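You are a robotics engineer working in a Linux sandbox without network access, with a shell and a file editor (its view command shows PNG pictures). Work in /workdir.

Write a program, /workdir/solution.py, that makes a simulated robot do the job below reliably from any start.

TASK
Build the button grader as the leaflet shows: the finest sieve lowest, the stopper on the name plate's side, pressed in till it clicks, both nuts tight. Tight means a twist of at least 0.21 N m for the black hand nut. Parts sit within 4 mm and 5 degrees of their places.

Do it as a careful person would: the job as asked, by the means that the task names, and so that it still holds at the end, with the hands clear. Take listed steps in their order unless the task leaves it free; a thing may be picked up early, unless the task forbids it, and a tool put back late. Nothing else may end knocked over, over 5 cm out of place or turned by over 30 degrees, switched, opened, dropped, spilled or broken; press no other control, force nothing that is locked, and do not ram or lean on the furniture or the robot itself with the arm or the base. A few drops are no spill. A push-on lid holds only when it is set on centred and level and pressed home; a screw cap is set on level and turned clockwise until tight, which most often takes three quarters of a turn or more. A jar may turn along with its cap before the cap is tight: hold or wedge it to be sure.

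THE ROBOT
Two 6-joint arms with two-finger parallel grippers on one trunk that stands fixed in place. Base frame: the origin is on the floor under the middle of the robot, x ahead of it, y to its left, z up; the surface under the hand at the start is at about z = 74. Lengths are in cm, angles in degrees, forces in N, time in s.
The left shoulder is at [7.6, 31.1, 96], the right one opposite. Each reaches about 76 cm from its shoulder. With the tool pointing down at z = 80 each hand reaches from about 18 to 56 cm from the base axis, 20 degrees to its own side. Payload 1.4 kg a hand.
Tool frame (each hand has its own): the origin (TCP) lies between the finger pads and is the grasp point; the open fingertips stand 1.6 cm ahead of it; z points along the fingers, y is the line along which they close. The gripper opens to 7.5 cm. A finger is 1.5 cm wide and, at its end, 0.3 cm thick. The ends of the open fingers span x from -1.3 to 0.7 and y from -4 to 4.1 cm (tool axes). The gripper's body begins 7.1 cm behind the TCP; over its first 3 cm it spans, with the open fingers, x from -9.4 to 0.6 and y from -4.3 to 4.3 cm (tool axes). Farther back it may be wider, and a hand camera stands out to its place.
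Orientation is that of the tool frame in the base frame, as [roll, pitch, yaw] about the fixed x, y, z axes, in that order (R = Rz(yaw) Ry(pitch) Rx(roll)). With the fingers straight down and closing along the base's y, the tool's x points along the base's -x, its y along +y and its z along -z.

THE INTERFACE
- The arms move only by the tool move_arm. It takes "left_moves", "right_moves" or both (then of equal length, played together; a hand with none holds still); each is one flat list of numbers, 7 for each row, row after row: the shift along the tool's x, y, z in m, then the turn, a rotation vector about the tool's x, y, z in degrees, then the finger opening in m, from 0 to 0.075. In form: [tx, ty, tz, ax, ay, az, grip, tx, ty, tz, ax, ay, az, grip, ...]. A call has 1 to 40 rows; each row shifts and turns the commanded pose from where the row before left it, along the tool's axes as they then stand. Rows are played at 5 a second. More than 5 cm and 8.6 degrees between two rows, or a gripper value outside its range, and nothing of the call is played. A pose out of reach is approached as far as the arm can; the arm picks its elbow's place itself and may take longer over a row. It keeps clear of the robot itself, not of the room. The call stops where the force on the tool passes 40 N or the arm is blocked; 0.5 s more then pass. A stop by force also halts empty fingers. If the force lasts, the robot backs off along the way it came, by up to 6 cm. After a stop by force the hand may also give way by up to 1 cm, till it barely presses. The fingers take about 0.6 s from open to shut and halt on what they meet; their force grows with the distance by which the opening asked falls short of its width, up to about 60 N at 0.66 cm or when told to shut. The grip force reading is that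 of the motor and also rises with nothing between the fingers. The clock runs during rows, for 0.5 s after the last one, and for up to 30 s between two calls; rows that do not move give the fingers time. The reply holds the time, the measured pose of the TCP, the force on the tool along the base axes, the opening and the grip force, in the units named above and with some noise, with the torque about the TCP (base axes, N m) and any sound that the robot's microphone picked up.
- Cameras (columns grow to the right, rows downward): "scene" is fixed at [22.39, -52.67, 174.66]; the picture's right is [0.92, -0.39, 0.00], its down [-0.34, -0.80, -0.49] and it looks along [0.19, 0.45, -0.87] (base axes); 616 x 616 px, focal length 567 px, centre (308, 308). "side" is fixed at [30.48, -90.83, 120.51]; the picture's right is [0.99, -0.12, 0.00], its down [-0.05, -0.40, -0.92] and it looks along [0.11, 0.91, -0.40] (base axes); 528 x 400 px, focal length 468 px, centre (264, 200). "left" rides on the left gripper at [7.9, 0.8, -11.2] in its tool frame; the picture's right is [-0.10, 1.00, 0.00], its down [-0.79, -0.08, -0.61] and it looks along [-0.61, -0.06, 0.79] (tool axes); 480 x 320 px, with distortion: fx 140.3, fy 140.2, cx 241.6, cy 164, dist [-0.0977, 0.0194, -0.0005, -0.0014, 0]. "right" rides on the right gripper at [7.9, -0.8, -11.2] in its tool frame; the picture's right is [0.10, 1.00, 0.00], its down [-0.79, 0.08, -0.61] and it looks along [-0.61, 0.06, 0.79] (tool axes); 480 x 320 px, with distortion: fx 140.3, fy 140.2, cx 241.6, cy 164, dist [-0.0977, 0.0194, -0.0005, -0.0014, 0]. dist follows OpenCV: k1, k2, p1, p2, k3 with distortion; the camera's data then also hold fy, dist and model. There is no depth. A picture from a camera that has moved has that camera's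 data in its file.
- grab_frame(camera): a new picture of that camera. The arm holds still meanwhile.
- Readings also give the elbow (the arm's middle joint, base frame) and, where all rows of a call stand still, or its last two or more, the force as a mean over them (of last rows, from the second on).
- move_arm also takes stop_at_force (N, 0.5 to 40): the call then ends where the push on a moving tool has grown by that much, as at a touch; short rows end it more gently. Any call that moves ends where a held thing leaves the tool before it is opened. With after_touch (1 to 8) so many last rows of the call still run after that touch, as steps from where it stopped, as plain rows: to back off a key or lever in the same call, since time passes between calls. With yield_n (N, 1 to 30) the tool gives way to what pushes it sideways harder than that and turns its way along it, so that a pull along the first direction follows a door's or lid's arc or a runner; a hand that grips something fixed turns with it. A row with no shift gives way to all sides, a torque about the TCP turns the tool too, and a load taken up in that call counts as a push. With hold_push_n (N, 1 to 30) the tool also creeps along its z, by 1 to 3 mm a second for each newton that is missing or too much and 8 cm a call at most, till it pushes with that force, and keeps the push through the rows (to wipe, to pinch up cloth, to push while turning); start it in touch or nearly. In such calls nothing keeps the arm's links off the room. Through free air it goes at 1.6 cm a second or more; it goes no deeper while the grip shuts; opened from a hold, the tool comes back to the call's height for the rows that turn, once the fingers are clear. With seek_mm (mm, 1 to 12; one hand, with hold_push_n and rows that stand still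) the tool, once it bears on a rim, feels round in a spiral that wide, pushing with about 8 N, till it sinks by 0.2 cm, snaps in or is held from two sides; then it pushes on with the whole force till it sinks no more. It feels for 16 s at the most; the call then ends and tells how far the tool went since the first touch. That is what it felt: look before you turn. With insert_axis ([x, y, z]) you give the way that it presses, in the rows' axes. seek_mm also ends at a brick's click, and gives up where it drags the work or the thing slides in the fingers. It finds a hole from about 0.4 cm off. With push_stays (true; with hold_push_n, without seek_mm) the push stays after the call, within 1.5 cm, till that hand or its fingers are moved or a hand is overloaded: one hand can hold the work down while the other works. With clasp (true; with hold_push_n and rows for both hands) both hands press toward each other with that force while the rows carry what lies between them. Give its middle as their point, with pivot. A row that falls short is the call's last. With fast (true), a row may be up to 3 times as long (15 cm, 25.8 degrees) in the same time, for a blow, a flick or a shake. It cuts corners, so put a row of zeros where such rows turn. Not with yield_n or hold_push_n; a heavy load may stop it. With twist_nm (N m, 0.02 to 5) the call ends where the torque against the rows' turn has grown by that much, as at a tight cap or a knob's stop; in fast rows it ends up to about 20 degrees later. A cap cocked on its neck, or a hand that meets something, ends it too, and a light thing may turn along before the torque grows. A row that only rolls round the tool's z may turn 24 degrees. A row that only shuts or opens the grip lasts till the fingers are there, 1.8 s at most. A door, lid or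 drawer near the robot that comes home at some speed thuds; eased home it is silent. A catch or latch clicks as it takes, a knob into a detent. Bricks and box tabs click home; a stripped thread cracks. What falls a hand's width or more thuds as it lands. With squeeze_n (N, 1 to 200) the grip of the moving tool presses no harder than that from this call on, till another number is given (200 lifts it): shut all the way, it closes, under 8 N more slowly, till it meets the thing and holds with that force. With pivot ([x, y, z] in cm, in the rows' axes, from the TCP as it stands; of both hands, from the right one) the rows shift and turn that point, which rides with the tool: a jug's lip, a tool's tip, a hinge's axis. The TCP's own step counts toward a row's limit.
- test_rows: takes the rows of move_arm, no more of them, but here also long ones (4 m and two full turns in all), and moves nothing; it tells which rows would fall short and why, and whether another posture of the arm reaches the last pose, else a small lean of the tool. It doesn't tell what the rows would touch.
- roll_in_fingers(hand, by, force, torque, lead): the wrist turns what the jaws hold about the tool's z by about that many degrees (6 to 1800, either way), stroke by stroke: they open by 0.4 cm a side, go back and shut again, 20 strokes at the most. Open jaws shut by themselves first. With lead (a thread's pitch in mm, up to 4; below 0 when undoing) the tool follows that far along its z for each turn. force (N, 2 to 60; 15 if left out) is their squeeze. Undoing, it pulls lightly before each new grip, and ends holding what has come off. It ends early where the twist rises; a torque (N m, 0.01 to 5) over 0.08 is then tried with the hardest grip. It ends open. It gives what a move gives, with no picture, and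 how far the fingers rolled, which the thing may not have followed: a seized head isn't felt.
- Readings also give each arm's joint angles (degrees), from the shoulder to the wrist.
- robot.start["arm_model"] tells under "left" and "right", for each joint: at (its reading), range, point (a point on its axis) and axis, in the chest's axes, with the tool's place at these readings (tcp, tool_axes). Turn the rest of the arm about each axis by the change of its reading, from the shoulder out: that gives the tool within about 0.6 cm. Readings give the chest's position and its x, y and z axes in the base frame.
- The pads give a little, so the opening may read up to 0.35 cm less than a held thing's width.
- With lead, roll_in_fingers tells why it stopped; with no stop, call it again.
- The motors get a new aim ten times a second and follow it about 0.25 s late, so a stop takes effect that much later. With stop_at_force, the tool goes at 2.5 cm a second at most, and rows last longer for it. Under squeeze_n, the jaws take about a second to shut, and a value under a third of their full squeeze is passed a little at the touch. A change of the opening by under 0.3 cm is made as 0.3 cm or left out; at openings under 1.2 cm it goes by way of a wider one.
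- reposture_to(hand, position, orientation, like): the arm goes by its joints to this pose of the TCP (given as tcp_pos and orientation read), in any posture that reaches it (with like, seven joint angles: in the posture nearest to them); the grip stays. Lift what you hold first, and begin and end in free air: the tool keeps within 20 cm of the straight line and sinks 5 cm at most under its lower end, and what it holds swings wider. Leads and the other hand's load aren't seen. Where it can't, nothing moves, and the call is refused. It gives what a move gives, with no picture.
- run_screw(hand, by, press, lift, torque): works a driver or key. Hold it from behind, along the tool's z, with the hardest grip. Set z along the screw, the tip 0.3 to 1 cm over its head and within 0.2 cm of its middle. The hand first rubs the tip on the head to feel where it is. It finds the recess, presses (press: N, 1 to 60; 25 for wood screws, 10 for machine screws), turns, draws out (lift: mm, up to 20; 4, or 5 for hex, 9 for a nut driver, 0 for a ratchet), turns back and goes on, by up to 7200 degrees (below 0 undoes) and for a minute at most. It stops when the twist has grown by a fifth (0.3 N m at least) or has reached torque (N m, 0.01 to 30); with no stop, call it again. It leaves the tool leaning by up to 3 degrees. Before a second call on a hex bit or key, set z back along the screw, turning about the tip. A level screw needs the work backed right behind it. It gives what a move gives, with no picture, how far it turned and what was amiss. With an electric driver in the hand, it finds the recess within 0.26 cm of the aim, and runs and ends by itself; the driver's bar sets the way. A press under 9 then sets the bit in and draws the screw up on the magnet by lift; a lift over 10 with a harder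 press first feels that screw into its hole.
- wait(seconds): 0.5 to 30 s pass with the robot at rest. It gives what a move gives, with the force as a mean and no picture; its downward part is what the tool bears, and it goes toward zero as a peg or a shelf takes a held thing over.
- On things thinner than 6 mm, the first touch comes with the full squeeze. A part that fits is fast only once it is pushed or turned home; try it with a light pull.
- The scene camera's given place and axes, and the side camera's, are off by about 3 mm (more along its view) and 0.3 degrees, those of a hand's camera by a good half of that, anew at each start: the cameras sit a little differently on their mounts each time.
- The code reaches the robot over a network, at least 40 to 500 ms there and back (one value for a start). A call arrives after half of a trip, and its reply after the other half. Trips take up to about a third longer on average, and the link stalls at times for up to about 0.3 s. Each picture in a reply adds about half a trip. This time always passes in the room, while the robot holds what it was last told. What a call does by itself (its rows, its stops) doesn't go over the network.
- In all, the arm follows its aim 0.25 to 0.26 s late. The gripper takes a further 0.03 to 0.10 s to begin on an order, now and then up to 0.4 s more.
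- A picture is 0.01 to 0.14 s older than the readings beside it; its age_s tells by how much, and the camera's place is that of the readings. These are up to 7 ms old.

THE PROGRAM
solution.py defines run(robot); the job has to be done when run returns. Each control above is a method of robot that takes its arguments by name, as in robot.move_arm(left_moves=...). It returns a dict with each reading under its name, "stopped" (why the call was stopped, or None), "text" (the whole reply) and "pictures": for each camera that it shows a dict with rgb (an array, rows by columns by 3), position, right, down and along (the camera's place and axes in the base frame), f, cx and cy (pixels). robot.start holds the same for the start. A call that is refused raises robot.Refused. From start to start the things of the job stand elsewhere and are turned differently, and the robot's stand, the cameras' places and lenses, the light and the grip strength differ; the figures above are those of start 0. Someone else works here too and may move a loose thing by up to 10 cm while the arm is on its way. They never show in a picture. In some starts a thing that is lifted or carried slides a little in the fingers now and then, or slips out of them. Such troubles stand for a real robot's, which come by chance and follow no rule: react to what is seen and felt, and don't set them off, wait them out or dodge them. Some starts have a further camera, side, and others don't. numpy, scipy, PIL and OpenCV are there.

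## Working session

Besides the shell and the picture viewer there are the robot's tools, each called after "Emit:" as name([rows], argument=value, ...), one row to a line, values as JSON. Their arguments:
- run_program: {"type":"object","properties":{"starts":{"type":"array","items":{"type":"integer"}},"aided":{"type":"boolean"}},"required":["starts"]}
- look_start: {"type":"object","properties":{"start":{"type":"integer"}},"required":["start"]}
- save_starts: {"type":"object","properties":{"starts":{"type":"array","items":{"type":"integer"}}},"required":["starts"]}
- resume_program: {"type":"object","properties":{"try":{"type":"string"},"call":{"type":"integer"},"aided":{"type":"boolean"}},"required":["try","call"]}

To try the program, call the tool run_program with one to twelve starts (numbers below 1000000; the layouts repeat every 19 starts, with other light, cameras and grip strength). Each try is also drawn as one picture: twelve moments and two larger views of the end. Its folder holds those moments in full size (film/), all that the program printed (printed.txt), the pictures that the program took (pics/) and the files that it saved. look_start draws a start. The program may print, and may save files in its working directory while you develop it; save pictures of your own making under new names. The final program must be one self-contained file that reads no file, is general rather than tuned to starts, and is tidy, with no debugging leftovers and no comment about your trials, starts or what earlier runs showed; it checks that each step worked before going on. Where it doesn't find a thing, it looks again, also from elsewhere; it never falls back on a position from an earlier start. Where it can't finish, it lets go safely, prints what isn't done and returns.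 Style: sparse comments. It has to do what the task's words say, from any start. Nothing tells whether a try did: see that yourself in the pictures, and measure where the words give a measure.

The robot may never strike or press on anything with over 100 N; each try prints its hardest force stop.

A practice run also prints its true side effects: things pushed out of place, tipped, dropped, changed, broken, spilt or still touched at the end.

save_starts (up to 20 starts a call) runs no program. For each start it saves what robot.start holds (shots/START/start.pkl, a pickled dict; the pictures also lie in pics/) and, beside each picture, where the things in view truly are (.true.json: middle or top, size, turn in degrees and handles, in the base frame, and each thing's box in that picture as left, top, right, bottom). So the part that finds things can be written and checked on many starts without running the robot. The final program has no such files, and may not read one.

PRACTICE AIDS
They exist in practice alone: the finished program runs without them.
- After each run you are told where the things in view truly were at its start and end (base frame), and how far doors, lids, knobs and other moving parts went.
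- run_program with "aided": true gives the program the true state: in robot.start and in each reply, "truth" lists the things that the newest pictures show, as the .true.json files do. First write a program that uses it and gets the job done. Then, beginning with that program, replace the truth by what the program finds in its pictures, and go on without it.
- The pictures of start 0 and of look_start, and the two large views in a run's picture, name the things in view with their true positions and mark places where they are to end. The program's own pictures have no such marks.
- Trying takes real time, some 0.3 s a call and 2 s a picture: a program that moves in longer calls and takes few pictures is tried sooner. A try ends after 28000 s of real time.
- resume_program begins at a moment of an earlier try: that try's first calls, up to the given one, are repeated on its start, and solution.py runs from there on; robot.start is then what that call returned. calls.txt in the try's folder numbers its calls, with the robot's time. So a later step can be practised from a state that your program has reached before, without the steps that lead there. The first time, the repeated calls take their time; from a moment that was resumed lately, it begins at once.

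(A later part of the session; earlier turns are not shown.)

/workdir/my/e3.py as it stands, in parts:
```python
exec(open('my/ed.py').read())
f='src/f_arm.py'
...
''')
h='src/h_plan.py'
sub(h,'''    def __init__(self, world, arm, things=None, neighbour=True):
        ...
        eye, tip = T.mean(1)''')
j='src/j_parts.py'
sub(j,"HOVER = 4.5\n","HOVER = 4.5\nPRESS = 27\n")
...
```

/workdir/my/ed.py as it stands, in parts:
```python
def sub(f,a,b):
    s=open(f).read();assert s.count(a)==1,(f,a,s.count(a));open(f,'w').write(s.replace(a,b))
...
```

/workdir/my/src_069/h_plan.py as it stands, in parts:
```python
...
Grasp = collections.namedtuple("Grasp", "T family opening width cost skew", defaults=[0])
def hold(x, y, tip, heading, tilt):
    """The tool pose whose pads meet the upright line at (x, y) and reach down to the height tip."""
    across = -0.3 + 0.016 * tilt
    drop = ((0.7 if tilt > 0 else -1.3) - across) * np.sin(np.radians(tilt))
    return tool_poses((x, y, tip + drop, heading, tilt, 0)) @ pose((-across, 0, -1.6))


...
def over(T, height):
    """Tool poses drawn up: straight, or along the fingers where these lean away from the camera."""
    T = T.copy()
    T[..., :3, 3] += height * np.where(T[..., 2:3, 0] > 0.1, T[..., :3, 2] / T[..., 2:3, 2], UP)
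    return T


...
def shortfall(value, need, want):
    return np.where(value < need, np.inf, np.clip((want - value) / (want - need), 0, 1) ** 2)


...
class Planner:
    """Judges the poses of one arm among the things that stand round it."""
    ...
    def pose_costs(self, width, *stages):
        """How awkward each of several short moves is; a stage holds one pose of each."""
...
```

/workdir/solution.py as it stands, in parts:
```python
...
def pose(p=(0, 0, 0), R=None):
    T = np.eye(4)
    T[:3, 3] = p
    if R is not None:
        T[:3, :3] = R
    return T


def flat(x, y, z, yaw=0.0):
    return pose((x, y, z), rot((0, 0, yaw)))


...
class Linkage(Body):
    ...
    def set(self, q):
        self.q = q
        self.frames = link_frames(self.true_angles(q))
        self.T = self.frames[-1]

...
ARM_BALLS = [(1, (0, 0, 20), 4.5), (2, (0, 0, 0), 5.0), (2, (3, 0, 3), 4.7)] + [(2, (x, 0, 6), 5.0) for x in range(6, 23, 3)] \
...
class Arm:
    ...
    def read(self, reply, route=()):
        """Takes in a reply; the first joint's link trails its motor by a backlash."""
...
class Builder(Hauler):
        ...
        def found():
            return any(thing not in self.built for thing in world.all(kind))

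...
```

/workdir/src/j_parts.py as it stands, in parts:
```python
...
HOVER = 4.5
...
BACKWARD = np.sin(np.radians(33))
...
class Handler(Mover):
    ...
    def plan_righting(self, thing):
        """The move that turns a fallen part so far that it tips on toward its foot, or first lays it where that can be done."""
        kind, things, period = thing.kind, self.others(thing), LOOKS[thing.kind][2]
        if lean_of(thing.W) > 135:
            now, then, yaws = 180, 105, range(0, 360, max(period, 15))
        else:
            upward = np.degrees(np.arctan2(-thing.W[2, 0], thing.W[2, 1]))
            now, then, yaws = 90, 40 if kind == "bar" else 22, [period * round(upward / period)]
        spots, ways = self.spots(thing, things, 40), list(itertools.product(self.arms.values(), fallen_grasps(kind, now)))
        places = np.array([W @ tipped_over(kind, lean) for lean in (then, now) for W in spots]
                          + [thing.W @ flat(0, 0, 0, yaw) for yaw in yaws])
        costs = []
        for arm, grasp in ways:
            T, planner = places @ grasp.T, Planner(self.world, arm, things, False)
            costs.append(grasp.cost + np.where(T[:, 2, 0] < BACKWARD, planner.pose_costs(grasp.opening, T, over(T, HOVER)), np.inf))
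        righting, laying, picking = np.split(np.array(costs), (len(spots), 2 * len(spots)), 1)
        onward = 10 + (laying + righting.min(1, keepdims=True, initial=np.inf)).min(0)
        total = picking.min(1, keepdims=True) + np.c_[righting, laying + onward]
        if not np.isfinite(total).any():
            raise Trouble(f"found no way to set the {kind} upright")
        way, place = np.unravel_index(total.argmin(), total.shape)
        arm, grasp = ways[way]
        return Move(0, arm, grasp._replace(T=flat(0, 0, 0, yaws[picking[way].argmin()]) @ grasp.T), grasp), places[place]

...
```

View /workdir/runs/073_start44/film.png

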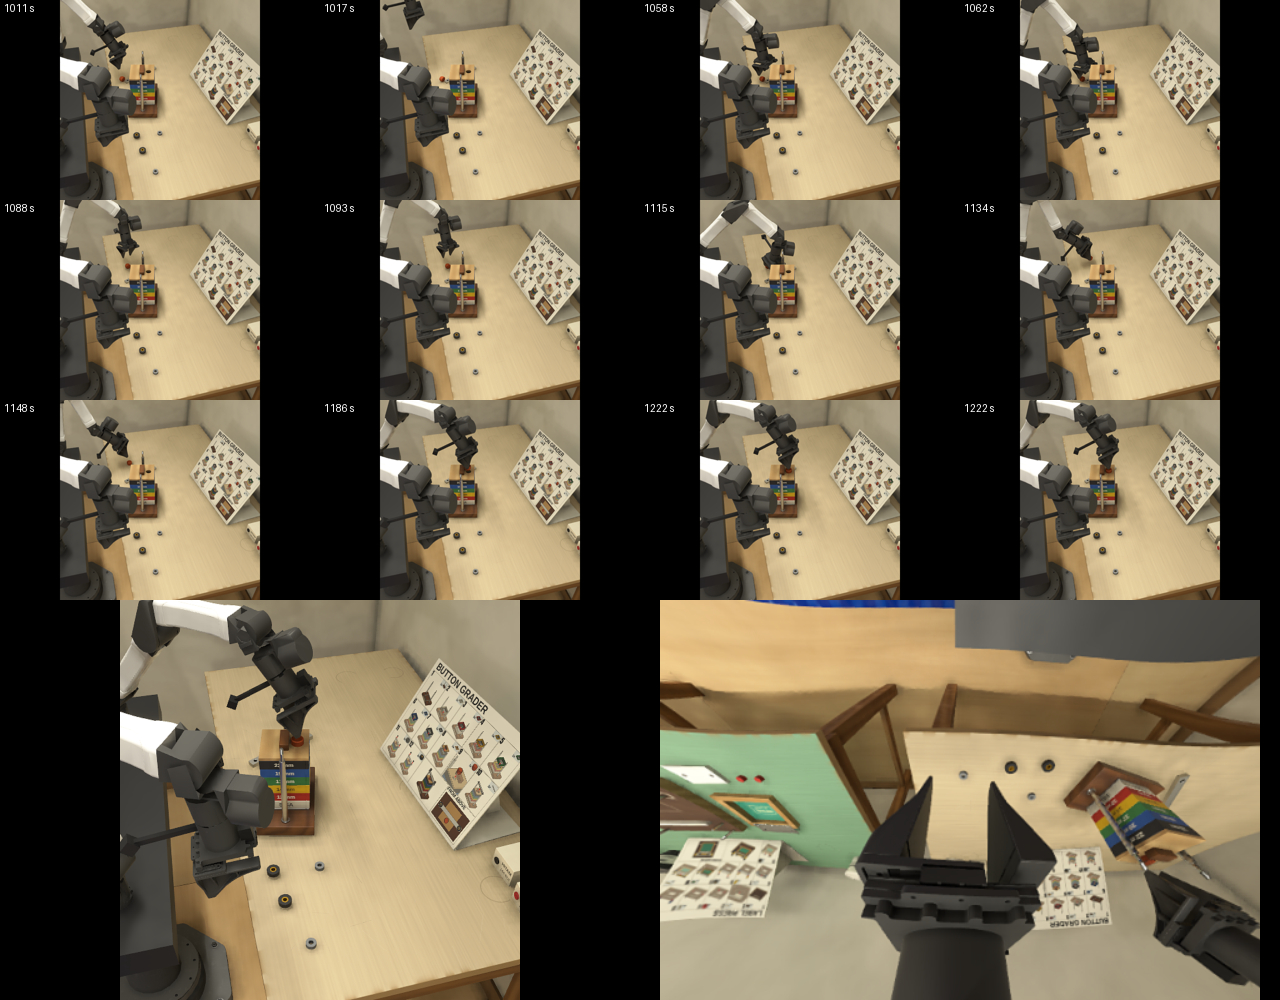

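```bash
cd /workdir && cat src/*.py > solution.py && python3 - <<'EOF'
import re,ast,collections
s=open('solution.py').read();t=ast.parse(s)
words=collections.Counter(re.findall(r'\w+',s))
defs=set()
for n in ast.walk(t):
    if isinstance(n,(ast.FunctionDef,ast.ClassDef)): defs.add(n.name)
    if isinstance(n,ast.Name) and isinstance(n.ctx,ast.Store): defs.add(n.id)
    if isinstance(n,ast.Attribute) and isinstance(n.ctx,ast.Store): defs.add(n.attr)
    if isinstance(n,ast.alias): defs.add(n.asname or n.name)
print('unused',[d for d in defs if words[d]<2])
for i,l in enumerate(s.split('\n'),1):
    if len(l)>130: print(i,len(l),l.strip()[:150])
print(re.findall(r'.*\b(?:truth|open\(|pickle|trial|debug|earlier|start \d|runs?/)\b.*',s))
print(len(s.split('\n')))
print([l.strip() for l in s.split('\n') if 'print(' in l])
EOF
sed -n 1,30p solution.py; grep -n "^\s*#" solution.py | cut -c1-150
```

```text
unused []
1094 136 TRUNK = [(np.eye(4), (0, SHELF_EDGE, 43, 1.2, 79.3, SHELF_TOP + 0.8))] + [(pose((0, y, 0)), (6, 0, 0, 6.5, 85, 104)) for y in (30, -30)]
1131 134 found.append(Grasp(flat(0, 0, 0, way) @ hold(s, 0, 1.7, 0, tilt), (tilt, way, s), opening, width, cost + 0.1 * s * s))
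1135 131 found.append(Grasp(flat(0, 0, 0, way) @ hold(s, 0, 0.15, 0, tilt), (tilt, s), opening, width, cost + 0.08 * s * s))
1215 145 awkward = 8 * shortfall(gap, 0.15, 1.3) + 8 * shortfall(floor[:, :len(ARM_BALLS) + 7].min(1), 0.3, 1.5) + 20 * shortfall(tall, -9, 2)
1678 132 costs.append(grasp.cost + np.where(T[:, 2, 0] < BACKWARD, planner.pose_costs(grasp.opening, T, over(T, HOVER)), np.inf))
[]
2352
['print(f"The {kind} has fallen over.")', 'print("Setback:", trouble)', 'print("Stopped:", why)', 'print("Not done:", "fitting " + ", ".join(left) if left else "the last check of the stack")', 'print("The button grader is built.")']
"""Builds the button grader: pan, five sieves, lid, stopper, cross bar, buffers and nuts."""
import collections
import contextlib
import copy
import functools
import itertools
import re

import cv2
import numpy as np
from scipy import fft
from scipy.sparse.csgraph import dijkstra
from scipy.spatial import ConvexHull
from scipy.spatial.transform import Rotation

TABLE = 74.0
UP = np.array([0.0, 0.0, 1.0])
HANDS = ("left", "right")


class Trouble(Exception):
    """A step did not work out."""


class NoWay(Trouble):
    """No clear path was found."""


# ---------------------------------------------------------------- poses (cm, degrees)

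29:# ---------------------------------------------------------------- poses (cm, degrees)
109:# ---------------------------------------------------------------- arm geometry
164:# ---------------------------------------------------------------- shapes of the things
166:# Lightness, redness and blueness against the table's: of a top face, then of a side face.
261:# Upright blocks that stand for the things as obstacles: x, half length, half width, rounding, bottom, top.
278:# The upper arm, the forearm and the wrist, as they hide things from a camera.
339:# ---------------------------------------------------------------- fitting shapes to pictures
586:# ---------------------------------------------------------------- finding things
588:# Height of the top face, its paints, and the turn after which it looks the same.
686:# ---------------------------------------------------------------- an arm with soft, sticking joints
859:# ---------------------------------------------------------------- the room as the robot knows it
865:# A small part fits its outline a little too well on its side, and not well enough on its head.
869:# The shelf that carries the arms.
1092:# ---------------------------------------------------------------- planning
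1095:# Width of the place where a thing is held, and the opening that goes round it.
1318:# ---------------------------------------------------------------- moving
1320:# Places of the left hand from which it surveys the table; the right hand's are mirrored.
1324:# What errors in x, y, z and about them count for.
1446:# ---------------------------------------------------------------- picking and placing
1451:# Heights over its seat: where a part that is out of line is stopped, and below which it has surely entered.
1453:# The gap under a part that counts as seated; the bar rocks on the lid's handle till the nuts are on.
1455:# Offsets along the hand camera's line of sight, where it judges worst.
1459:# Tipped farther back than this, the fingers meet the table with their broad side.
1462:# How a held thing may give in the fingers, along and about the tool's axes.
1850:# ---------------------------------------------------------------- drawing the base near
1855:# Heading off the line toward the other rod, and tilt, of a hand that takes a rod low down.
2025:# ---------------------------------------------------------------- the job
```

```bash
cd /workdir && cat > my/e1.py <<'EOF'
exec(open('my/ed.py').read())
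h='src/h_plan.py'
sub(h,'''SHELF_TOP + 0.8))] + [(pose((0, y, 0))''','''SHELF_TOP + 0.8))] \\
    + [(pose((0, y, 0))''')
sub(h,'''                found.append(Grasp(flat(0, 0, 0, way) @ hold(s, 0, 1.7, 0, tilt), (tilt, way, s), opening, width, cost + 0.1 * s * s))
''','''                T = flat(0, 0, 0, way) @ hold(s, 0, 1.7, 0, tilt)
                found.append(Grasp(T, (tilt, way, s), opening, width, cost + 0.1 * s * s))
''')
sub(h,'''                found.append(Grasp(flat(0, 0, 0, way) @ hold(s, 0, 0.15, 0, tilt), (tilt, s), opening, width, cost + 0.08 * s * s))
''','''                T = flat(0, 0, 0, way) @ hold(s, 0, 0.15, 0, tilt)
                found.append(Grasp(T, (tilt, s), opening, width, cost + 0.08 * s * s))
''')
sub(h,'''            awkward = 8 * shortfall(gap, 0.15, 1.3) + 8 * shortfall(floor[:, :len(ARM_BALLS) + 7].min(1), 0.3, 1.5) + 20 * shortfall(tall, -9, 2)
''','''            floor = floor[:, :len(ARM_BALLS) + 7].min(1)
            awkward = 8 * shortfall(gap, 0.15, 1.3) + 8 * shortfall(floor, 0.3, 1.5) + 20 * shortfall(tall, -9, 2)
''')
sub('src/j_parts.py','''            T, planner = places @ grasp.T, Planner(self.world, arm, things, False)
            costs.append(grasp.cost + np.where(T[:, 2, 0] < BACKWARD, planner.pose_costs(grasp.opening, T, over(T, HOVER)), np.inf))
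''','''            T = places @ grasp.T
            cost = grasp.cost + Planner(self.world, arm, things, False).pose_costs(grasp.opening, T, over(T, HOVER))
            costs.append(np.where(T[:, 2, 0] < BACKWARD, cost, np.inf))
''')
EOF
python3 my/e1.py && cat src/*.py > solution.py && python3 -c "import solution" && cp solution.py my/final_074.py && rm -rf my/src_074 && cp -r src my/src_074 && md5sum solution.py && cat my/chk.py
```

```text
35849a94116ba4ffe3de016441acb720  solution.py
import sys, numpy as np
Z=[78.8,81.3,83.8,86.3,88.8,91.3,93.8,96.1,97.2,97.2,93.9,98.5,98.5]
names='white red yellow green blue black lid bar buf buf stopper nut nut'.split()
for line in sys.stdin:
    if not line.strip(): continue
    n,rest=line.split(':')
    r=np.array([[float(x) for x in p.split()] for p in rest.split(';')])
    b=r[0];a=np.radians(b[3]);R=np.array([[np.cos(a),-np.sin(a)],[np.sin(a),np.cos(a)]])
    d=(r[1:,:2]-b[:2])@R
    for k in (8,9,11,12): d[k,0]-=9.2*np.sign(d[k,0])
    d[10,1]+=3
    off=np.linalg.norm(np.c_[d,r[1:,2]-Z],axis=1)
    per=[90]*6+[360,180]
    ang=[abs((r[1+k,3]-b[3]+p/2)%p-p/2) for k,p in enumerate(per)]
    print(n,'worst offset %.2f (%s)'%(off.max(),names[off.argmax()]),'worst turn %d'%max(ang),'max dz %.2f'%np.abs(r[1:,2]-Z).max())
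```

Emit:
run_program(starts=[209,210,211,212,213,214,215,216,217,218,219,220])

```text
start 209: the program ran to its end; ended at 1358 s after 649 calls; force stops 0; side effects: none; picture: runs/074_start209/film.png
truly, at the start (base frame, cm): grader base middle [49.3, 14.6, 86.4], turned -84.0 degrees; white catch pan middle [64.0, 55.2, 75.5], turned 103.0 degrees; red sieve middle [60.8, -7.1, 75.5], turned 95.0 degrees; yellow sieve middle [45.7, 37.6, 75.5], turned -83.0 degrees; green sieve middle [72.7, -22.5, 75.5], turned 113.0 degrees; blue sieve middle [47.2, 53.6, 75.5], turned -122.0 degrees; black sieve middle [44.1, -6.2, 75.5], turned -91.0 degrees; wooden lid middle [60.6, 34.4, 75.5], turned -94.0 degrees; cross bar middle [29.7, 25.6, 74.6], turned 91.0 degrees; rubber buffer middle [38.4, -40.3, 74.5], turned -65.0 degrees; rubber buffer middle [30.8, -2.6, 74.5], turned 49.0 degrees; orange stopper middle [33.0, -22.9, 75.1], turned -157.0 degrees; black hand nut middle [33.2, -12.1, 74.8], turned -123.0 degrees; black hand nut middle [48.9, -21.3, 74.8], turned -140.0 degrees
truly, at the end (base frame, cm): grader base middle [43.6, 1.4, 86.4], turned -94.0 degrees; white catch pan middle [43.6, 1.5, 78.8], turned -4.0 degrees; red sieve middle [43.6, 1.5, 81.3], turned 176.0 degrees; yellow sieve middle [43.7, 1.6, 83.8], turned 176.0 degrees; green sieve middle [43.8, 1.6, 86.3], turned 176.0 degrees; blue sieve middle [43.7, 1.5, 88.8], turned 86.0 degrees; black sieve middle [43.7, 1.5, 91.3], turned -94.0 degrees; wooden lid middle [43.7, 1.5, 93.8], turned -94.0 degrees; cross bar middle [43.5, 1.3, 96.1], turned 86.0 degrees; rubber buffer middle [42.9, -7.8, 97.2], turned 31.0 degrees; rubber buffer middle [44.2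, 10.6, 97.2], turned 34.0 degrees; orange stopper middle [40.7, 1.7, 93.9], turned 179.0 degrees; black hand nut middle [44.3, 10.6, 98.5], turned -157.0 degrees; black hand nut middle [43.0, -7.7, 98.5], turned -112.0 degrees
Setback: the white is not where it was
The button grader is built.

start 210: the program ran to its end; ended at 1365 s after 661 calls; force stops 0; side effects: none; picture: runs/074_start210/film.png
truly, at the start (base frame, cm): grader base middle [45.1, 9.4, 86.4], turned 177.0 degrees; white catch pan middle [54.7, 48.4, 75.5], turned -120.0 degrees; red sieve middle [50.5, -8.3, 75.5], turned 109.0 degrees; yellow sieve middle [31.0, 32.3, 75.5], turned 70.0 degrees; green sieve middle [36.2, -28.8, 75.5], turned 170.0 degrees; blue sieve middle [35.6, 56.3, 75.5], turned 83.0 degrees; black sieve middle [27.1, -13.8, 75.5], turned 165.0 degrees; wooden lid middle [49.1, 26.3, 75.5], turned -66.0 degrees; cross bar middle [23.2, 7.0, 74.6], turned 112.0 degrees; rubber buffer middle [32.0, -39.1, 74.5], turned 179.0 degrees; rubber buffer middle [49.9, -23.9, 74.5], turned 158.0 degrees; orange stopper middle [37.6, -7.7, 75.1], turned 22.0 degrees; black hand nut middle [20.9, -26.5, 74.8], turned 179.0 degrees; black hand nut middle [22.1, -32.1, 74.8], turned 153.0 degrees
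truly, at the end (base frame, cm): grader base middle [35.7, 3.0, 86.4], turned -154.0 degrees; white catch pan middle [35.7, 3.0, 78.8], turned -154.0 degrees; red sieve middle [35.7, 3.1, 81.3], turned -154.0 degrees; yellow sieve middle [35.8, 3.1, 83.8], turned 116.0 degrees; green sieve middle [35.8, 3.1, 86.3], turned -153.0 degrees; blue sieve middle [35.7, 3.1, 88.8], turned 117.0 degrees; black sieve middle [35.7, 3.0, 91.3], turned -63.0 degrees; wooden lid middle [35.7, 3.0, 93.8], turned -154.0 degrees; cross bar middle [35.7, 3.0, 96.1], turned 26.0 degrees; rubber buffer middle [43.9, 7.0, 97.2], turned -92.0 degrees; rubber buffer middle [27.4, -1.1, 97.2], turned 161.0 degrees; orange stopper middle [34.4, 5.7, 93.9], turned 18.0 degrees; black hand nut middle [43.9, 7.1, 98.5], turned -141.0 degrees; black hand nut middle [27.4, -1.1, 98.5], turned -144.0 degrees
Setback: the blue is not where it was
The button grader is built.

start 211: the program ran to its end; ended at 1513 s after 663 calls; force stops 0; side effects: none; picture: runs/074_start211/film.png
truly, at the start (base frame, cm): grader base middle [43.4, 12.6, 86.4], turned -172.0 degrees; white catch pan middle [47.8, 63.7, 75.5], turned -179.0 degrees; red sieve middle [47.4, -4.4, 75.5], turned -98.0 degrees; yellow sieve middle [34.2, 33.6, 75.5], turned 0.0 degrees; green sieve middle [41.1, -29.1, 75.5], turned -178.0 degrees; blue sieve middle [30.8, 53.0, 75.5], turned 104.0 degrees; black sieve middle [28.5, -5.4, 75.5], turned -74.0 degrees; wooden lid middle [49.7, 38.9, 75.5], turned 78.0 degrees; cross bar middle [26.7, 15.5, 74.6], turned -86.0 degrees; rubber buffer middle [61.7, -10.5, 74.5], turned -121.0 degrees; rubber buffer middle [39.6, -18.0, 74.5], turned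 -171.0 degrees; orange stopper middle [18.1, -2.2, 75.1], turned 82.0 degrees; black hand nut middle [21.1, 15.4, 74.8], turned -172.0 degrees; black hand nut middle [24.0, -17.8, 74.8], turned 116.0 degrees
truly, at the end (base frame, cm): grader base middle [34.6, 3.0, 86.4], turned -145.0 degrees; white catch pan middle [34.6, 3.0, 78.8], turned -145.0 degrees; red sieve middle [34.6, 3.1, 81.3], turned -55.0 degrees; yellow sieve middle [34.6, 3.1, 83.8], turned 35.0 degrees; green sieve middle [34.6, 3.0, 86.3], turned -145.0 degrees; blue sieve middle [34.6, 2.9, 88.8], turned 125.0 degrees; black sieve middle [34.6, 3.0, 91.3], turned 35.0 degrees; wooden lid middle [34.5, 3.1, 93.8], turned -145.0 degrees; cross bar middle [34.6, 3.1, 96.1], turned -146.0 degrees; rubber buffer middle [42.1, 8.2, 97.2], turned -96.0 degrees; rubber buffer middle [26.9, -2.2, 97.2], turned -155.0 degrees; orange stopper middle [32.8, 5.5, 93.9], turned 108.0 degrees; black hand nut middle [42.2, 8.2, 98.5], turned 154.0 degrees; black hand nut middle [27.0, -2.3, 98.5], turned 166.0 degrees
The button grader is built.

start 212: the program ran to its end; ended at 1741 s after 680 calls; force stops 0; side effects: none; picture: runs/074_start212/film.png
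truly, at the start (base frame, cm): grader base middle [45.7, 6.4, 86.4], turned -90.0 degrees; white catch pan middle [59.8, 42.5, 75.5], turned -62.0 degrees; red sieve middle [59.4, -15.9, 75.5], turned 171.0 degrees; yellow sieve middle [34.6, 30.9, 75.5], turned -76.0 degrees; green sieve middle [56.6, -39.0, 75.5], turned -39.0 degrees; blue sieve middle [34.0, 47.2, 75.5], turned 167.0 degrees; black sieve middle [37.3, -16.2, 75.5], turned -11.0 degrees; wooden lid middle [59.8, 26.1, 75.5], turned -84.0 degrees; cross bar middle [30.2, 10.8, 74.6], turned -63.0 degrees; rubber buffer middle [40.6, -27.4, 74.5], turned -148.0 degrees; rubber buffer middle [32.6, -33.6, 74.5], turned 17.0 degrees; orange stopper middle [39.9, -47.0, 75.1], turned -104.0 degrees; black hand nut middle [27.3, -29.6, 74.8], turned -136.0 degrees; black hand nut middle [35.1, -28.1, 74.8], turned 30.0 degrees
truly, at the end (base frame, cm): grader base middle [41.3, 5.9, 86.4], turned -112.0 degrees; white catch pan middle [41.3, 5.8, 78.8], turned 158.0 degrees; red sieve middle [41.3, 5.8, 81.3], turned 158.0 degrees; yellow sieve middle [41.4, 5.8, 83.8], turned 158.0 degrees; green sieve middle [41.5, 5.8, 86.3], turned 68.0 degrees; blue sieve middle [41.5, 5.9, 88.8], turned 68.0 degrees; black sieve middle [41.5, 5.9, 91.3], turned -22.0 degrees; wooden lid middle [41.4, 5.9, 93.8], turned -112.0 degrees; cross bar middle [41.2, 5.9, 96.1], turned -112.0 degrees; rubber buffer middle [44.7, 14.4, 97.2], turned -88.0 degrees; rubber buffer middle [37.8, -2.7, 97.2], turned 95.0 degrees; orange stopper middle [38.6, 7.0, 93.9], turned -17.0 degrees; black hand nut middle [44.7, 14.4, 98.5], turned -52.0 degrees; black hand nut middle [37.9, -2.7, 98.5], turned 88.0 degrees
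Setback: the white is not where it was
The button grader is built.

start 213: the program ran to its end; ended at 1732 s after 763 calls; force stops 0; side effects: none; picture: runs/074_start213/film.png
truly, at the start (base frame, cm): grader base middle [58.4, -0.9, 86.4], turned -100.0 degrees; white catch pan middle [68.5, 40.5, 75.5], turned -123.0 degrees; red sieve middle [66.3, -22.6, 75.5], turned 92.0 degrees; yellow sieve middle [44.1, 23.2, 75.5], turned -88.0 degrees; green sieve middle [64.8, -45.3, 75.5], turned 11.0 degrees; blue sieve middle [43.2, 38.4, 75.5], turned -107.0 degrees; black sieve middle [47.0, -21.0, 75.5], turned -90.0 degrees; wooden lid middle [63.7, 21.3, 75.5], turned -155.0 degrees; cross bar middle [40.3, 1.8, 74.6], turned -67.0 degrees; rubber buffer middle [39.7, -29.9, 74.5], turned 104.0 degrees; rubber buffer middle [45.3, -12.0, 74.5], turned 99.0 degrees; orange stopper middle [42.2, -41.5, 75.1], turned -173.0 degrees; black hand nut middle [45.5, -32.0, 74.8], turned -115.0 degrees; black hand nut middle [35.0, -13.4, 74.8], turned -110.0 degrees
truly, at the end (base frame, cm): grader base middle [45.3, -1.7, 86.4], turned -77.0 degrees; white catch pan middle [45.4, -1.6, 78.8], turned -77.0 degrees; red sieve middle [45.4, -1.6, 81.3], turned -166.0 degrees; yellow sieve middle [45.3, -1.6, 83.8], turned -76.0 degrees; green sieve middle [45.2, -1.6, 86.3], turned 104.0 degrees; blue sieve middle [45.2, -1.7, 88.8], turned -76.0 degrees; black sieve middle [45.3, -1.6, 91.3], turned -76.0 degrees; wooden lid middle [45.3, -1.6, 93.8], turned -76.0 degrees; cross bar middle [45.4, -1.6, 96.1], turned -76.0 degrees; rubber buffer middle [43.3, 7.3, 97.2], turned -179.0 degrees; rubber buffer middle [47.5,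 -10.6, 97.2], turned 159.0 degrees; orange stopper middle [42.4, -2.3, 93.9], turned -140.0 degrees; black hand nut middle [43.2, 7.3, 98.5], turned -62.0 degrees; black hand nut middle [47.4, -10.6, 98.5], turned -100.0 degrees
Setback: the white is not where it was
The button grader is built.

start 214: the program ran to its end; ended at 1747 s after 730 calls; force stops 0; side effects: none; picture: runs/074_start214/film.png
truly, at the start (base frame, cm): grader base middle [53.3, 16.7, 86.4], turned -91.0 degrees; white catch pan middle [76.0, 49.1, 75.5], turned -130.0 degrees; red sieve middle [62.6, -5.5, 75.5], turned -106.0 degrees; yellow sieve middle [39.1, 39.1, 75.5], turned -96.0 degrees; green sieve middle [47.2, -30.4, 75.5], turned -161.0 degrees; blue sieve middle [38.5, 56.5, 75.5], turned 172.0 degrees; black sieve middle [36.1, -12.6, 75.5], turned -1.0 degrees; wooden lid middle [60.1, 39.3, 75.5], turned -85.0 degrees; cross bar middle [35.5, 18.2, 74.6], turned -81.0 degrees; rubber buffer middle [30.8, -23.2, 74.5], turned -87.0 degrees; rubber buffer middle [38.4, -0.6, 74.5], turned -131.0 degrees; orange stopper middle [50.7, -1.0, 75.1], turned -151.0 degrees; black hand nut middle [72.9, -25.2, 74.8], turned 9.0 degrees; black hand nut middle [51.5, -15.6, 74.8], turned -37.0 degrees
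truly, at the end (base frame, cm): grader base middle [42.2, 9.0, 86.4], turned -121.0 degrees; white catch pan middle [42.3, 9.0, 78.8], turned 149.0 degrees; red sieve middle [42.2, 9.1, 81.3], turned -31.0 degrees; yellow sieve middle [42.2, 9.1, 83.8], turned 148.0 degrees; green sieve middle [42.3, 9.1, 86.3], turned -122.0 degrees; blue sieve middle [42.2, 9.1, 88.8], turned 58.0 degrees; black sieve middle [42.1, 9.2, 91.3], turned 58.0 degrees; wooden lid middle [42.1, 9.2, 93.8], turned -122.0 degrees; cross bar middle [42.2, 9.1, 96.1], turned -121.0 degrees; rubber buffer middle [37.4, 1.1, 97.2], turned -81.0 degrees; rubber buffer middle [46.9, 16.9, 97.2], turned -35.0 degrees; orange stopper middle [39.5, 10.7, 93.9], turned 167.0 degrees; black hand nut middle [47.0, 16.9, 98.5], turned 79.0 degrees; black hand nut middle [37.5, 1.1, 98.5], turned 11.0 degrees
The button grader is built.

start 215: the program ran to its end; ended at 1945 s after 855 calls; force stops 0; side effects: none; picture: runs/074_start215/film.png
truly, at the start (base frame, cm): grader base middle [60.4, 9.6, 86.4], turned 39.0 degrees; white catch pan middle [57.1, 53.2, 75.5], turned 156.0 degrees; red sieve middle [64.6, -16.1, 75.5], turned -109.0 degrees; yellow sieve middle [42.1, 33.9, 75.5], turned -82.0 degrees; green sieve middle [53.9, -37.1, 75.5], turned 13.0 degrees; blue sieve middle [40.3, 51.3, 75.5], turned -67.0 degrees; black sieve middle [46.8, -10.7, 75.5], turned -88.0 degrees; wooden lid middle [68.7, 36.5, 75.5], turned -161.0 degrees; cross bar middle [44.3, 11.4, 74.6], turned -90.0 degrees; rubber buffer middle [48.3, -22.4, 74.5], turned 13.0 degrees; rubber buffer middle [41.7, -41.8, 74.5], turned 48.0 degrees; orange stopper middle [36.8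, 7.8, 75.1], turned -19.0 degrees; black hand nut middle [38.7, -30.5, 74.8], turned -170.0 degrees; black hand nut middle [37.8, -21.7, 74.8], turned 4.0 degrees
truly, at the end (base frame, cm): grader base middle [45.5, 0.4, 86.4], turned 75.0 degrees; white catch pan middle [45.5, 0.4, 78.8], turned 165.0 degrees; red sieve middle [45.5, 0.4, 81.3], turned -15.0 degrees; yellow sieve middle [45.4, 0.5, 83.8], turned 165.0 degrees; green sieve middle [45.4, 0.4, 86.3], turned 75.0 degrees; blue sieve middle [45.4, 0.5, 88.8], turned 75.0 degrees; black sieve middle [45.4, 0.5, 91.3], turned -105.0 degrees; wooden lid middle [45.3, 0.6, 93.8], turned 75.0 degrees; cross bar middle [45.4, 0.5, 96.1], turned 75.0 degrees; rubber buffer middle [47.8, 9.3, 97.2], turned 56.0 degrees; rubber buffer middle [43.1, -8.4, 97.2], turned 136.0 degrees; orange stopper middle [48.2, -0.2, 93.9], turned -84.0 degrees; black hand nut middle [43.1, -8.5, 98.5], turned -129.0 degrees; black hand nut middle [47.8, 9.3, 98.5], turned 49.0 degrees
Setback: the blue is not where it was
The button grader is built.

start 216: the program ran to its end; ended at 365 s after 160 calls; force stops 0; side effects: none; picture: runs/074_start216/film.png
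truly, at the start (base frame, cm): grader base middle [53.4, 6.1, 86.4], turned -95.0 degrees; white catch pan middle [74.3, 44.9, 75.5], turned -162.0 degrees; red sieve middle [45.9, -27.4, 75.5], turned -113.0 degrees; yellow sieve middle [42.8, 28.0, 75.5], turned -88.0 degrees; green sieve middle [71.6, -32.3, 75.5], turned 110.0 degrees; blue sieve middle [45.1, 47.7, 75.5], turned -3.0 degrees; black sieve middle [35.7, -8.0, 75.5], turned -30.0 degrees; wooden lid middle [58.7, 31.8, 75.5], turned -92.0 degrees; cross bar middle [31.7, 22.8, 74.6], turned -97.0 degrees; rubber buffer middle [43.4, -45.6, 74.5], turned 180.0 degrees; rubber buffer middle [64.2, -18.0, 74.5], turned 89.0 degrees; orange stopper middle [38.5, 13.2, 75.1], turned -122.0 degrees; black hand nut middle [33.4, 5.9, 74.8], turned 8.0 degrees; black hand nut middle [57.3, -32.1, 74.8], turned 16.0 degrees
truly, at the end (base frame, cm): grader base middle [43.2, 2.6, 86.4], turned -109.0 degrees; white catch pan middle [83.2, 41.5, 75.5], turned -155.0 degrees; red sieve middle [45.9, -27.4, 75.5], turned -113.0 degrees; yellow sieve middle [42.8, 28.0, 75.5], turned -88.0 degrees; green sieve middle [71.6, -32.3, 75.5], turned 110.0 degrees; blue sieve middle [45.1, 47.7, 75.5], turned -3.0 degrees; black sieve middle [46.4, 64.4, 75.5], turned 48.0 degrees; wooden lid middle [58.7, 31.8, 75.5], turned -92.0 degrees; cross bar middle [31.7, 22.8, 74.6], turned -97.0 degrees; rubber buffer middle [43.4, -45.6, 74.5], turned 180.0 degrees; rubber buffer middle [64.2, -18.0, 74.5], turned 89.0 degrees; orange stopper middle [34.1, -20.2, 75.1], turned -156.0 degrees; black hand nut middle [33.4, 5.9, 74.8], turned 8.0 degrees; black hand nut middle [57.3, -32.1, 74.8], turned 16.0 degrees
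Setback: the white is not where it was
Setback: found no way to bring the white to its seat
Setback: found no way to bring the white to its seat
Setback: found no way to bring the white to its seat
Setback: found no way to bring the white to its seat
Setback: found no way to bring the white to its seat
Stopped: found no way to bring the white to its seat
Not done: fitting white, red, yellow, green, blue, black, lid, stopper, bar, buffer, buffer, nut, nut

start 217: the program ran to its end; ended at 1490 s after 687 calls; force stops 0; side effects: none; picture: runs/074_start217/film.png
truly, at the start (base frame, cm): grader base middle [39.1, 19.6, 86.4], turned -95.0 degrees; white catch pan middle [53.8, 61.2, 75.5], turned -126.0 degrees; red sieve middle [50.0, -2.2, 75.5], turned -116.0 degrees; yellow sieve middle [30.0, 41.3, 75.5], turned -70.0 degrees; green sieve middle [34.5, -30.9, 75.5], turned 25.0 degrees; blue sieve middle [35.0, 70.5, 75.5], turned -81.0 degrees; black sieve middle [30.6, -3.8, 75.5], turned -45.0 degrees; wooden lid middle [47.3, 39.8, 75.5], turned -92.0 degrees; cross bar middle [51.7, 20.5, 74.6], turned 99.0 degrees; rubber buffer middle [19.3, -0.1, 74.5], turned -107.0 degrees; rubber buffer middle [23.5, -29.5, 74.5], turned 131.0 degrees; orange stopper middle [23.4, -19.8, 75.1], turned -101.0 degrees; black hand nut middle [50.2, -14.8, 74.8], turned 136.0 degrees; black hand nut middle [45.9, -21.4, 74.8], turned -126.0 degrees
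truly, at the end (base frame, cm): grader base middle [36.5, 13.0, 86.4], turned -104.0 degrees; white catch pan middle [36.5, 13.0, 78.8], turned 76.0 degrees; red sieve middle [36.5, 13.1, 81.3], turned -104.0 degrees; yellow sieve middle [36.5, 13.2, 83.8], turned 166.0 degrees; green sieve middle [36.5, 13.1, 86.3], turned 166.0 degrees; blue sieve middle [36.4, 13.1, 88.8], turned 166.0 degrees; black sieve middle [36.3, 13.0, 91.3], turned -104.0 degrees; wooden lid middle [36.3, 13.0, 93.8], turned -104.0 degrees; cross bar middle [36.3, 12.9, 96.1], turned 76.0 degrees; rubber buffer middle [34.2, 4.1, 97.2], turned -55.0 degrees; rubber buffer middle [38.6, 21.9, 97.2], turned 136.0 degrees; orange stopper middle [33.4, 13.7, 93.9], turned -35.0 degrees; black hand nut middle [38.6, 21.9, 98.5], turned -146.0 degrees; black hand nut middle [34.3, 4.1, 98.5], turned -57.0 degrees
The button grader is built.

start 218: the program ran to its end; ended at 1649 s after 701 calls; force stops 0; side effects: none; picture: runs/074_start218/film.png
truly, at the start (base frame, cm): grader base middle [44.2, 13.8, 86.4], turned -83.0 degrees; white catch pan middle [60.6, 53.7, 75.5], turned -43.0 degrees; red sieve middle [47.1, -7.4, 75.5], turned -89.0 degrees; yellow sieve middle [31.9, 34.6, 75.5], turned -105.0 degrees; green sieve middle [55.6, -24.9, 75.5], turned -144.0 degrees; blue sieve middle [28.1, 54.1, 75.5], turned -54.0 degrees; black sieve middle [33.0, -6.8, 75.5], turned -85.0 degrees; wooden lid middle [48.9, 35.6, 75.5], turned -100.0 degrees; cross bar middle [25.4, 17.3, 74.6], turned 136.0 degrees; rubber buffer middle [32.7, 6.0, 74.5], turned 12.0 degrees; rubber buffer middle [20.9, -15.0, 74.5], turned -85.0 degrees; orange stopper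 middle [21.8, 1.4, 75.1], turned 156.0 degrees; black hand nut middle [56.2, -2.8, 74.8], turned -99.0 degrees; black hand nut middle [42.8, -36.1, 74.8], turned 149.0 degrees
truly, at the end (base frame, cm): grader base middle [42.3, 4.2, 86.4], turned -115.0 degrees; white catch pan middle [42.3, 4.3, 78.8], turned 155.0 degrees; red sieve middle [42.3, 4.3, 81.3], turned 155.0 degrees; yellow sieve middle [42.3, 4.3, 83.8], turned 155.0 degrees; green sieve middle [42.3, 4.3, 86.3], turned -115.0 degrees; blue sieve middle [42.2, 4.3, 88.8], turned 155.0 degrees; black sieve middle [42.2, 4.2, 91.3], turned -116.0 degrees; wooden lid middle [42.2, 4.2, 93.8], turned -116.0 degrees; cross bar middle [42.2, 4.2, 96.1], turned 65.0 degrees; rubber buffer middle [38.3, -4.1, 97.2], turned 1.0 degrees; rubber buffer middle [46.2, 12.5, 97.2], turned -70.0 degrees; orange stopper middle [39.5, 5.5, 93.9], turned -179.0 degrees; black hand nut middle [38.4, -4.1, 98.5], turned -73.0 degrees; black hand nut middle [46.2, 12.5, 98.5], turned -115.0 degrees
The button grader is built.

start 219: the program ran to its end; ended at 1544 s after 749 calls; force stops 0; side effects: none; picture: runs/074_start219/film.png
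truly, at the start (base frame, cm): grader base middle [59.9, 7.9, 86.4], turned -95.0 degrees; white catch pan middle [66.6, 46.5, 75.5], turned 137.0 degrees; red sieve middle [58.9, -13.9, 75.5], turned 165.0 degrees; yellow sieve middle [38.6, 31.5, 75.5], turned 84.0 degrees; green sieve middle [57.5, -31.5, 75.5], turned -78.0 degrees; blue sieve middle [43.7, 47.8, 75.5], turned -77.0 degrees; black sieve middle [36.6, -15.0, 75.5], turned -114.0 degrees; wooden lid middle [60.4, 28.9, 75.5], turned 12.0 degrees; cross bar middle [34.0, 10.7, 74.6], turned -118.0 degrees; rubber buffer middle [41.6, -46.7, 74.5], turned 77.0 degrees; rubber buffer middle [30.9, -39.7, 74.5], turned -143.0 degrees; orange stopper middle [46.7, 9.5, 75.1], turned -133.0 degrees; black hand nut middle [46.4, -42.4, 74.8], turned -90.0 degrees; black hand nut middle [36.5, -27.0, 74.8], turned -95.0 degrees
truly, at the end (base frame, cm): grader base middle [44.7, 6.0, 86.4], turned -117.0 degrees; white catch pan middle [44.7, 6.0, 78.8], turned -27.0 degrees; red sieve middle [44.7, 6.0, 81.3], turned 153.0 degrees; yellow sieve middle [44.7, 6.1, 83.8], turned -27.0 degrees; green sieve middle [44.6, 6.1, 86.3], turned -117.0 degrees; blue sieve middle [44.6, 6.1, 88.8], turned -116.0 degrees; black sieve middle [44.6, 6.1, 91.3], turned -26.0 degrees; wooden lid middle [44.6, 6.2, 93.8], turned -116.0 degrees; cross bar middle [44.6, 6.1, 96.1], turned -117.0 degrees; rubber buffer middle [40.5, -2.2, 97.2], turned 142.0 degrees; rubber buffer middle [48.8, 14.3, 97.2], turned -95.0 degrees; orange stopper middle [41.9, 7.6, 93.9], turned -149.0 degrees; black hand nut middle [48.8, 14.2, 98.5], turned -16.0 degrees; black hand nut middle [40.6, -2.2, 98.5], turned -55.0 degrees
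The button grader is built.

start 220: the program ran to its end; ended at 1682 s after 866 calls; force stops 0; side effects: none; picture: runs/074_start220/film.png
truly, at the start (base frame, cm): grader base middle [53.5, 10.1, 86.4], turned 179.0 degrees; white catch pan middle [63.5, 48.3, 75.5], turned -68.0 degrees; red sieve middle [63.7, -6.2, 75.5], turned 73.0 degrees; yellow sieve middle [34.2, 28.5, 75.5], turned -95.0 degrees; green sieve middle [53.1, -28.2, 75.5], turned -90.0 degrees; blue sieve middle [46.6, 48.5, 75.5], turned -103.0 degrees; black sieve middle [39.0, -13.0, 75.5], turned 11.0 degrees; wooden lid middle [61.9, 27.0, 75.5], turned -94.0 degrees; cross bar middle [36.6, 9.2, 74.6], turned 85.0 degrees; rubber buffer middle [42.6, -24.2, 74.5], turned -83.0 degrees; rubber buffer middle [61.0, -42.5, 74.5], turned 83.0 degrees; orange stopper middle [43.1, -35.4, 75.1], turned -125.0 degrees; black hand nut middle [28.2, -1.6, 74.8], turned 113.0 degrees; black hand nut middle [52.7, -2.2, 74.8], turned 53.0 degrees
truly, at the end (base frame, cm): grader base middle [43.5, 6.5, 86.4], turned -103.0 degrees; white catch pan middle [43.6, 6.5, 78.8], turned -13.0 degrees; red sieve middle [43.5, 6.6, 81.3], turned 167.0 degrees; yellow sieve middle [43.5, 6.5, 83.8], turned -13.0 degrees; green sieve middle [43.5, 6.5, 86.3], turned -12.0 degrees; blue sieve middle [43.5, 6.4, 88.8], turned -12.0 degrees; black sieve middle [43.5, 6.4, 91.3], turned 78.0 degrees; wooden lid middle [43.5, 6.5, 93.8], turned -102.0 degrees; cross bar middle [43.6, 6.5, 96.1], turned 77.0 degrees; rubber buffer middle [45.4, 15.4, 97.2], turned -44.0 degrees; rubber buffer middle [41.5, -2.6, 97.2], turned 171.0 degrees; orange stopper middle [40.5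, 7.1, 93.9], turned -129.0 degrees; black hand nut middle [41.5, -2.5, 98.5], turned 106.0 degrees; black hand nut middle [45.5, 15.4, 98.5], turned 113.0 degrees
Setback: the buffer is not where it was
The button grader is built.
```

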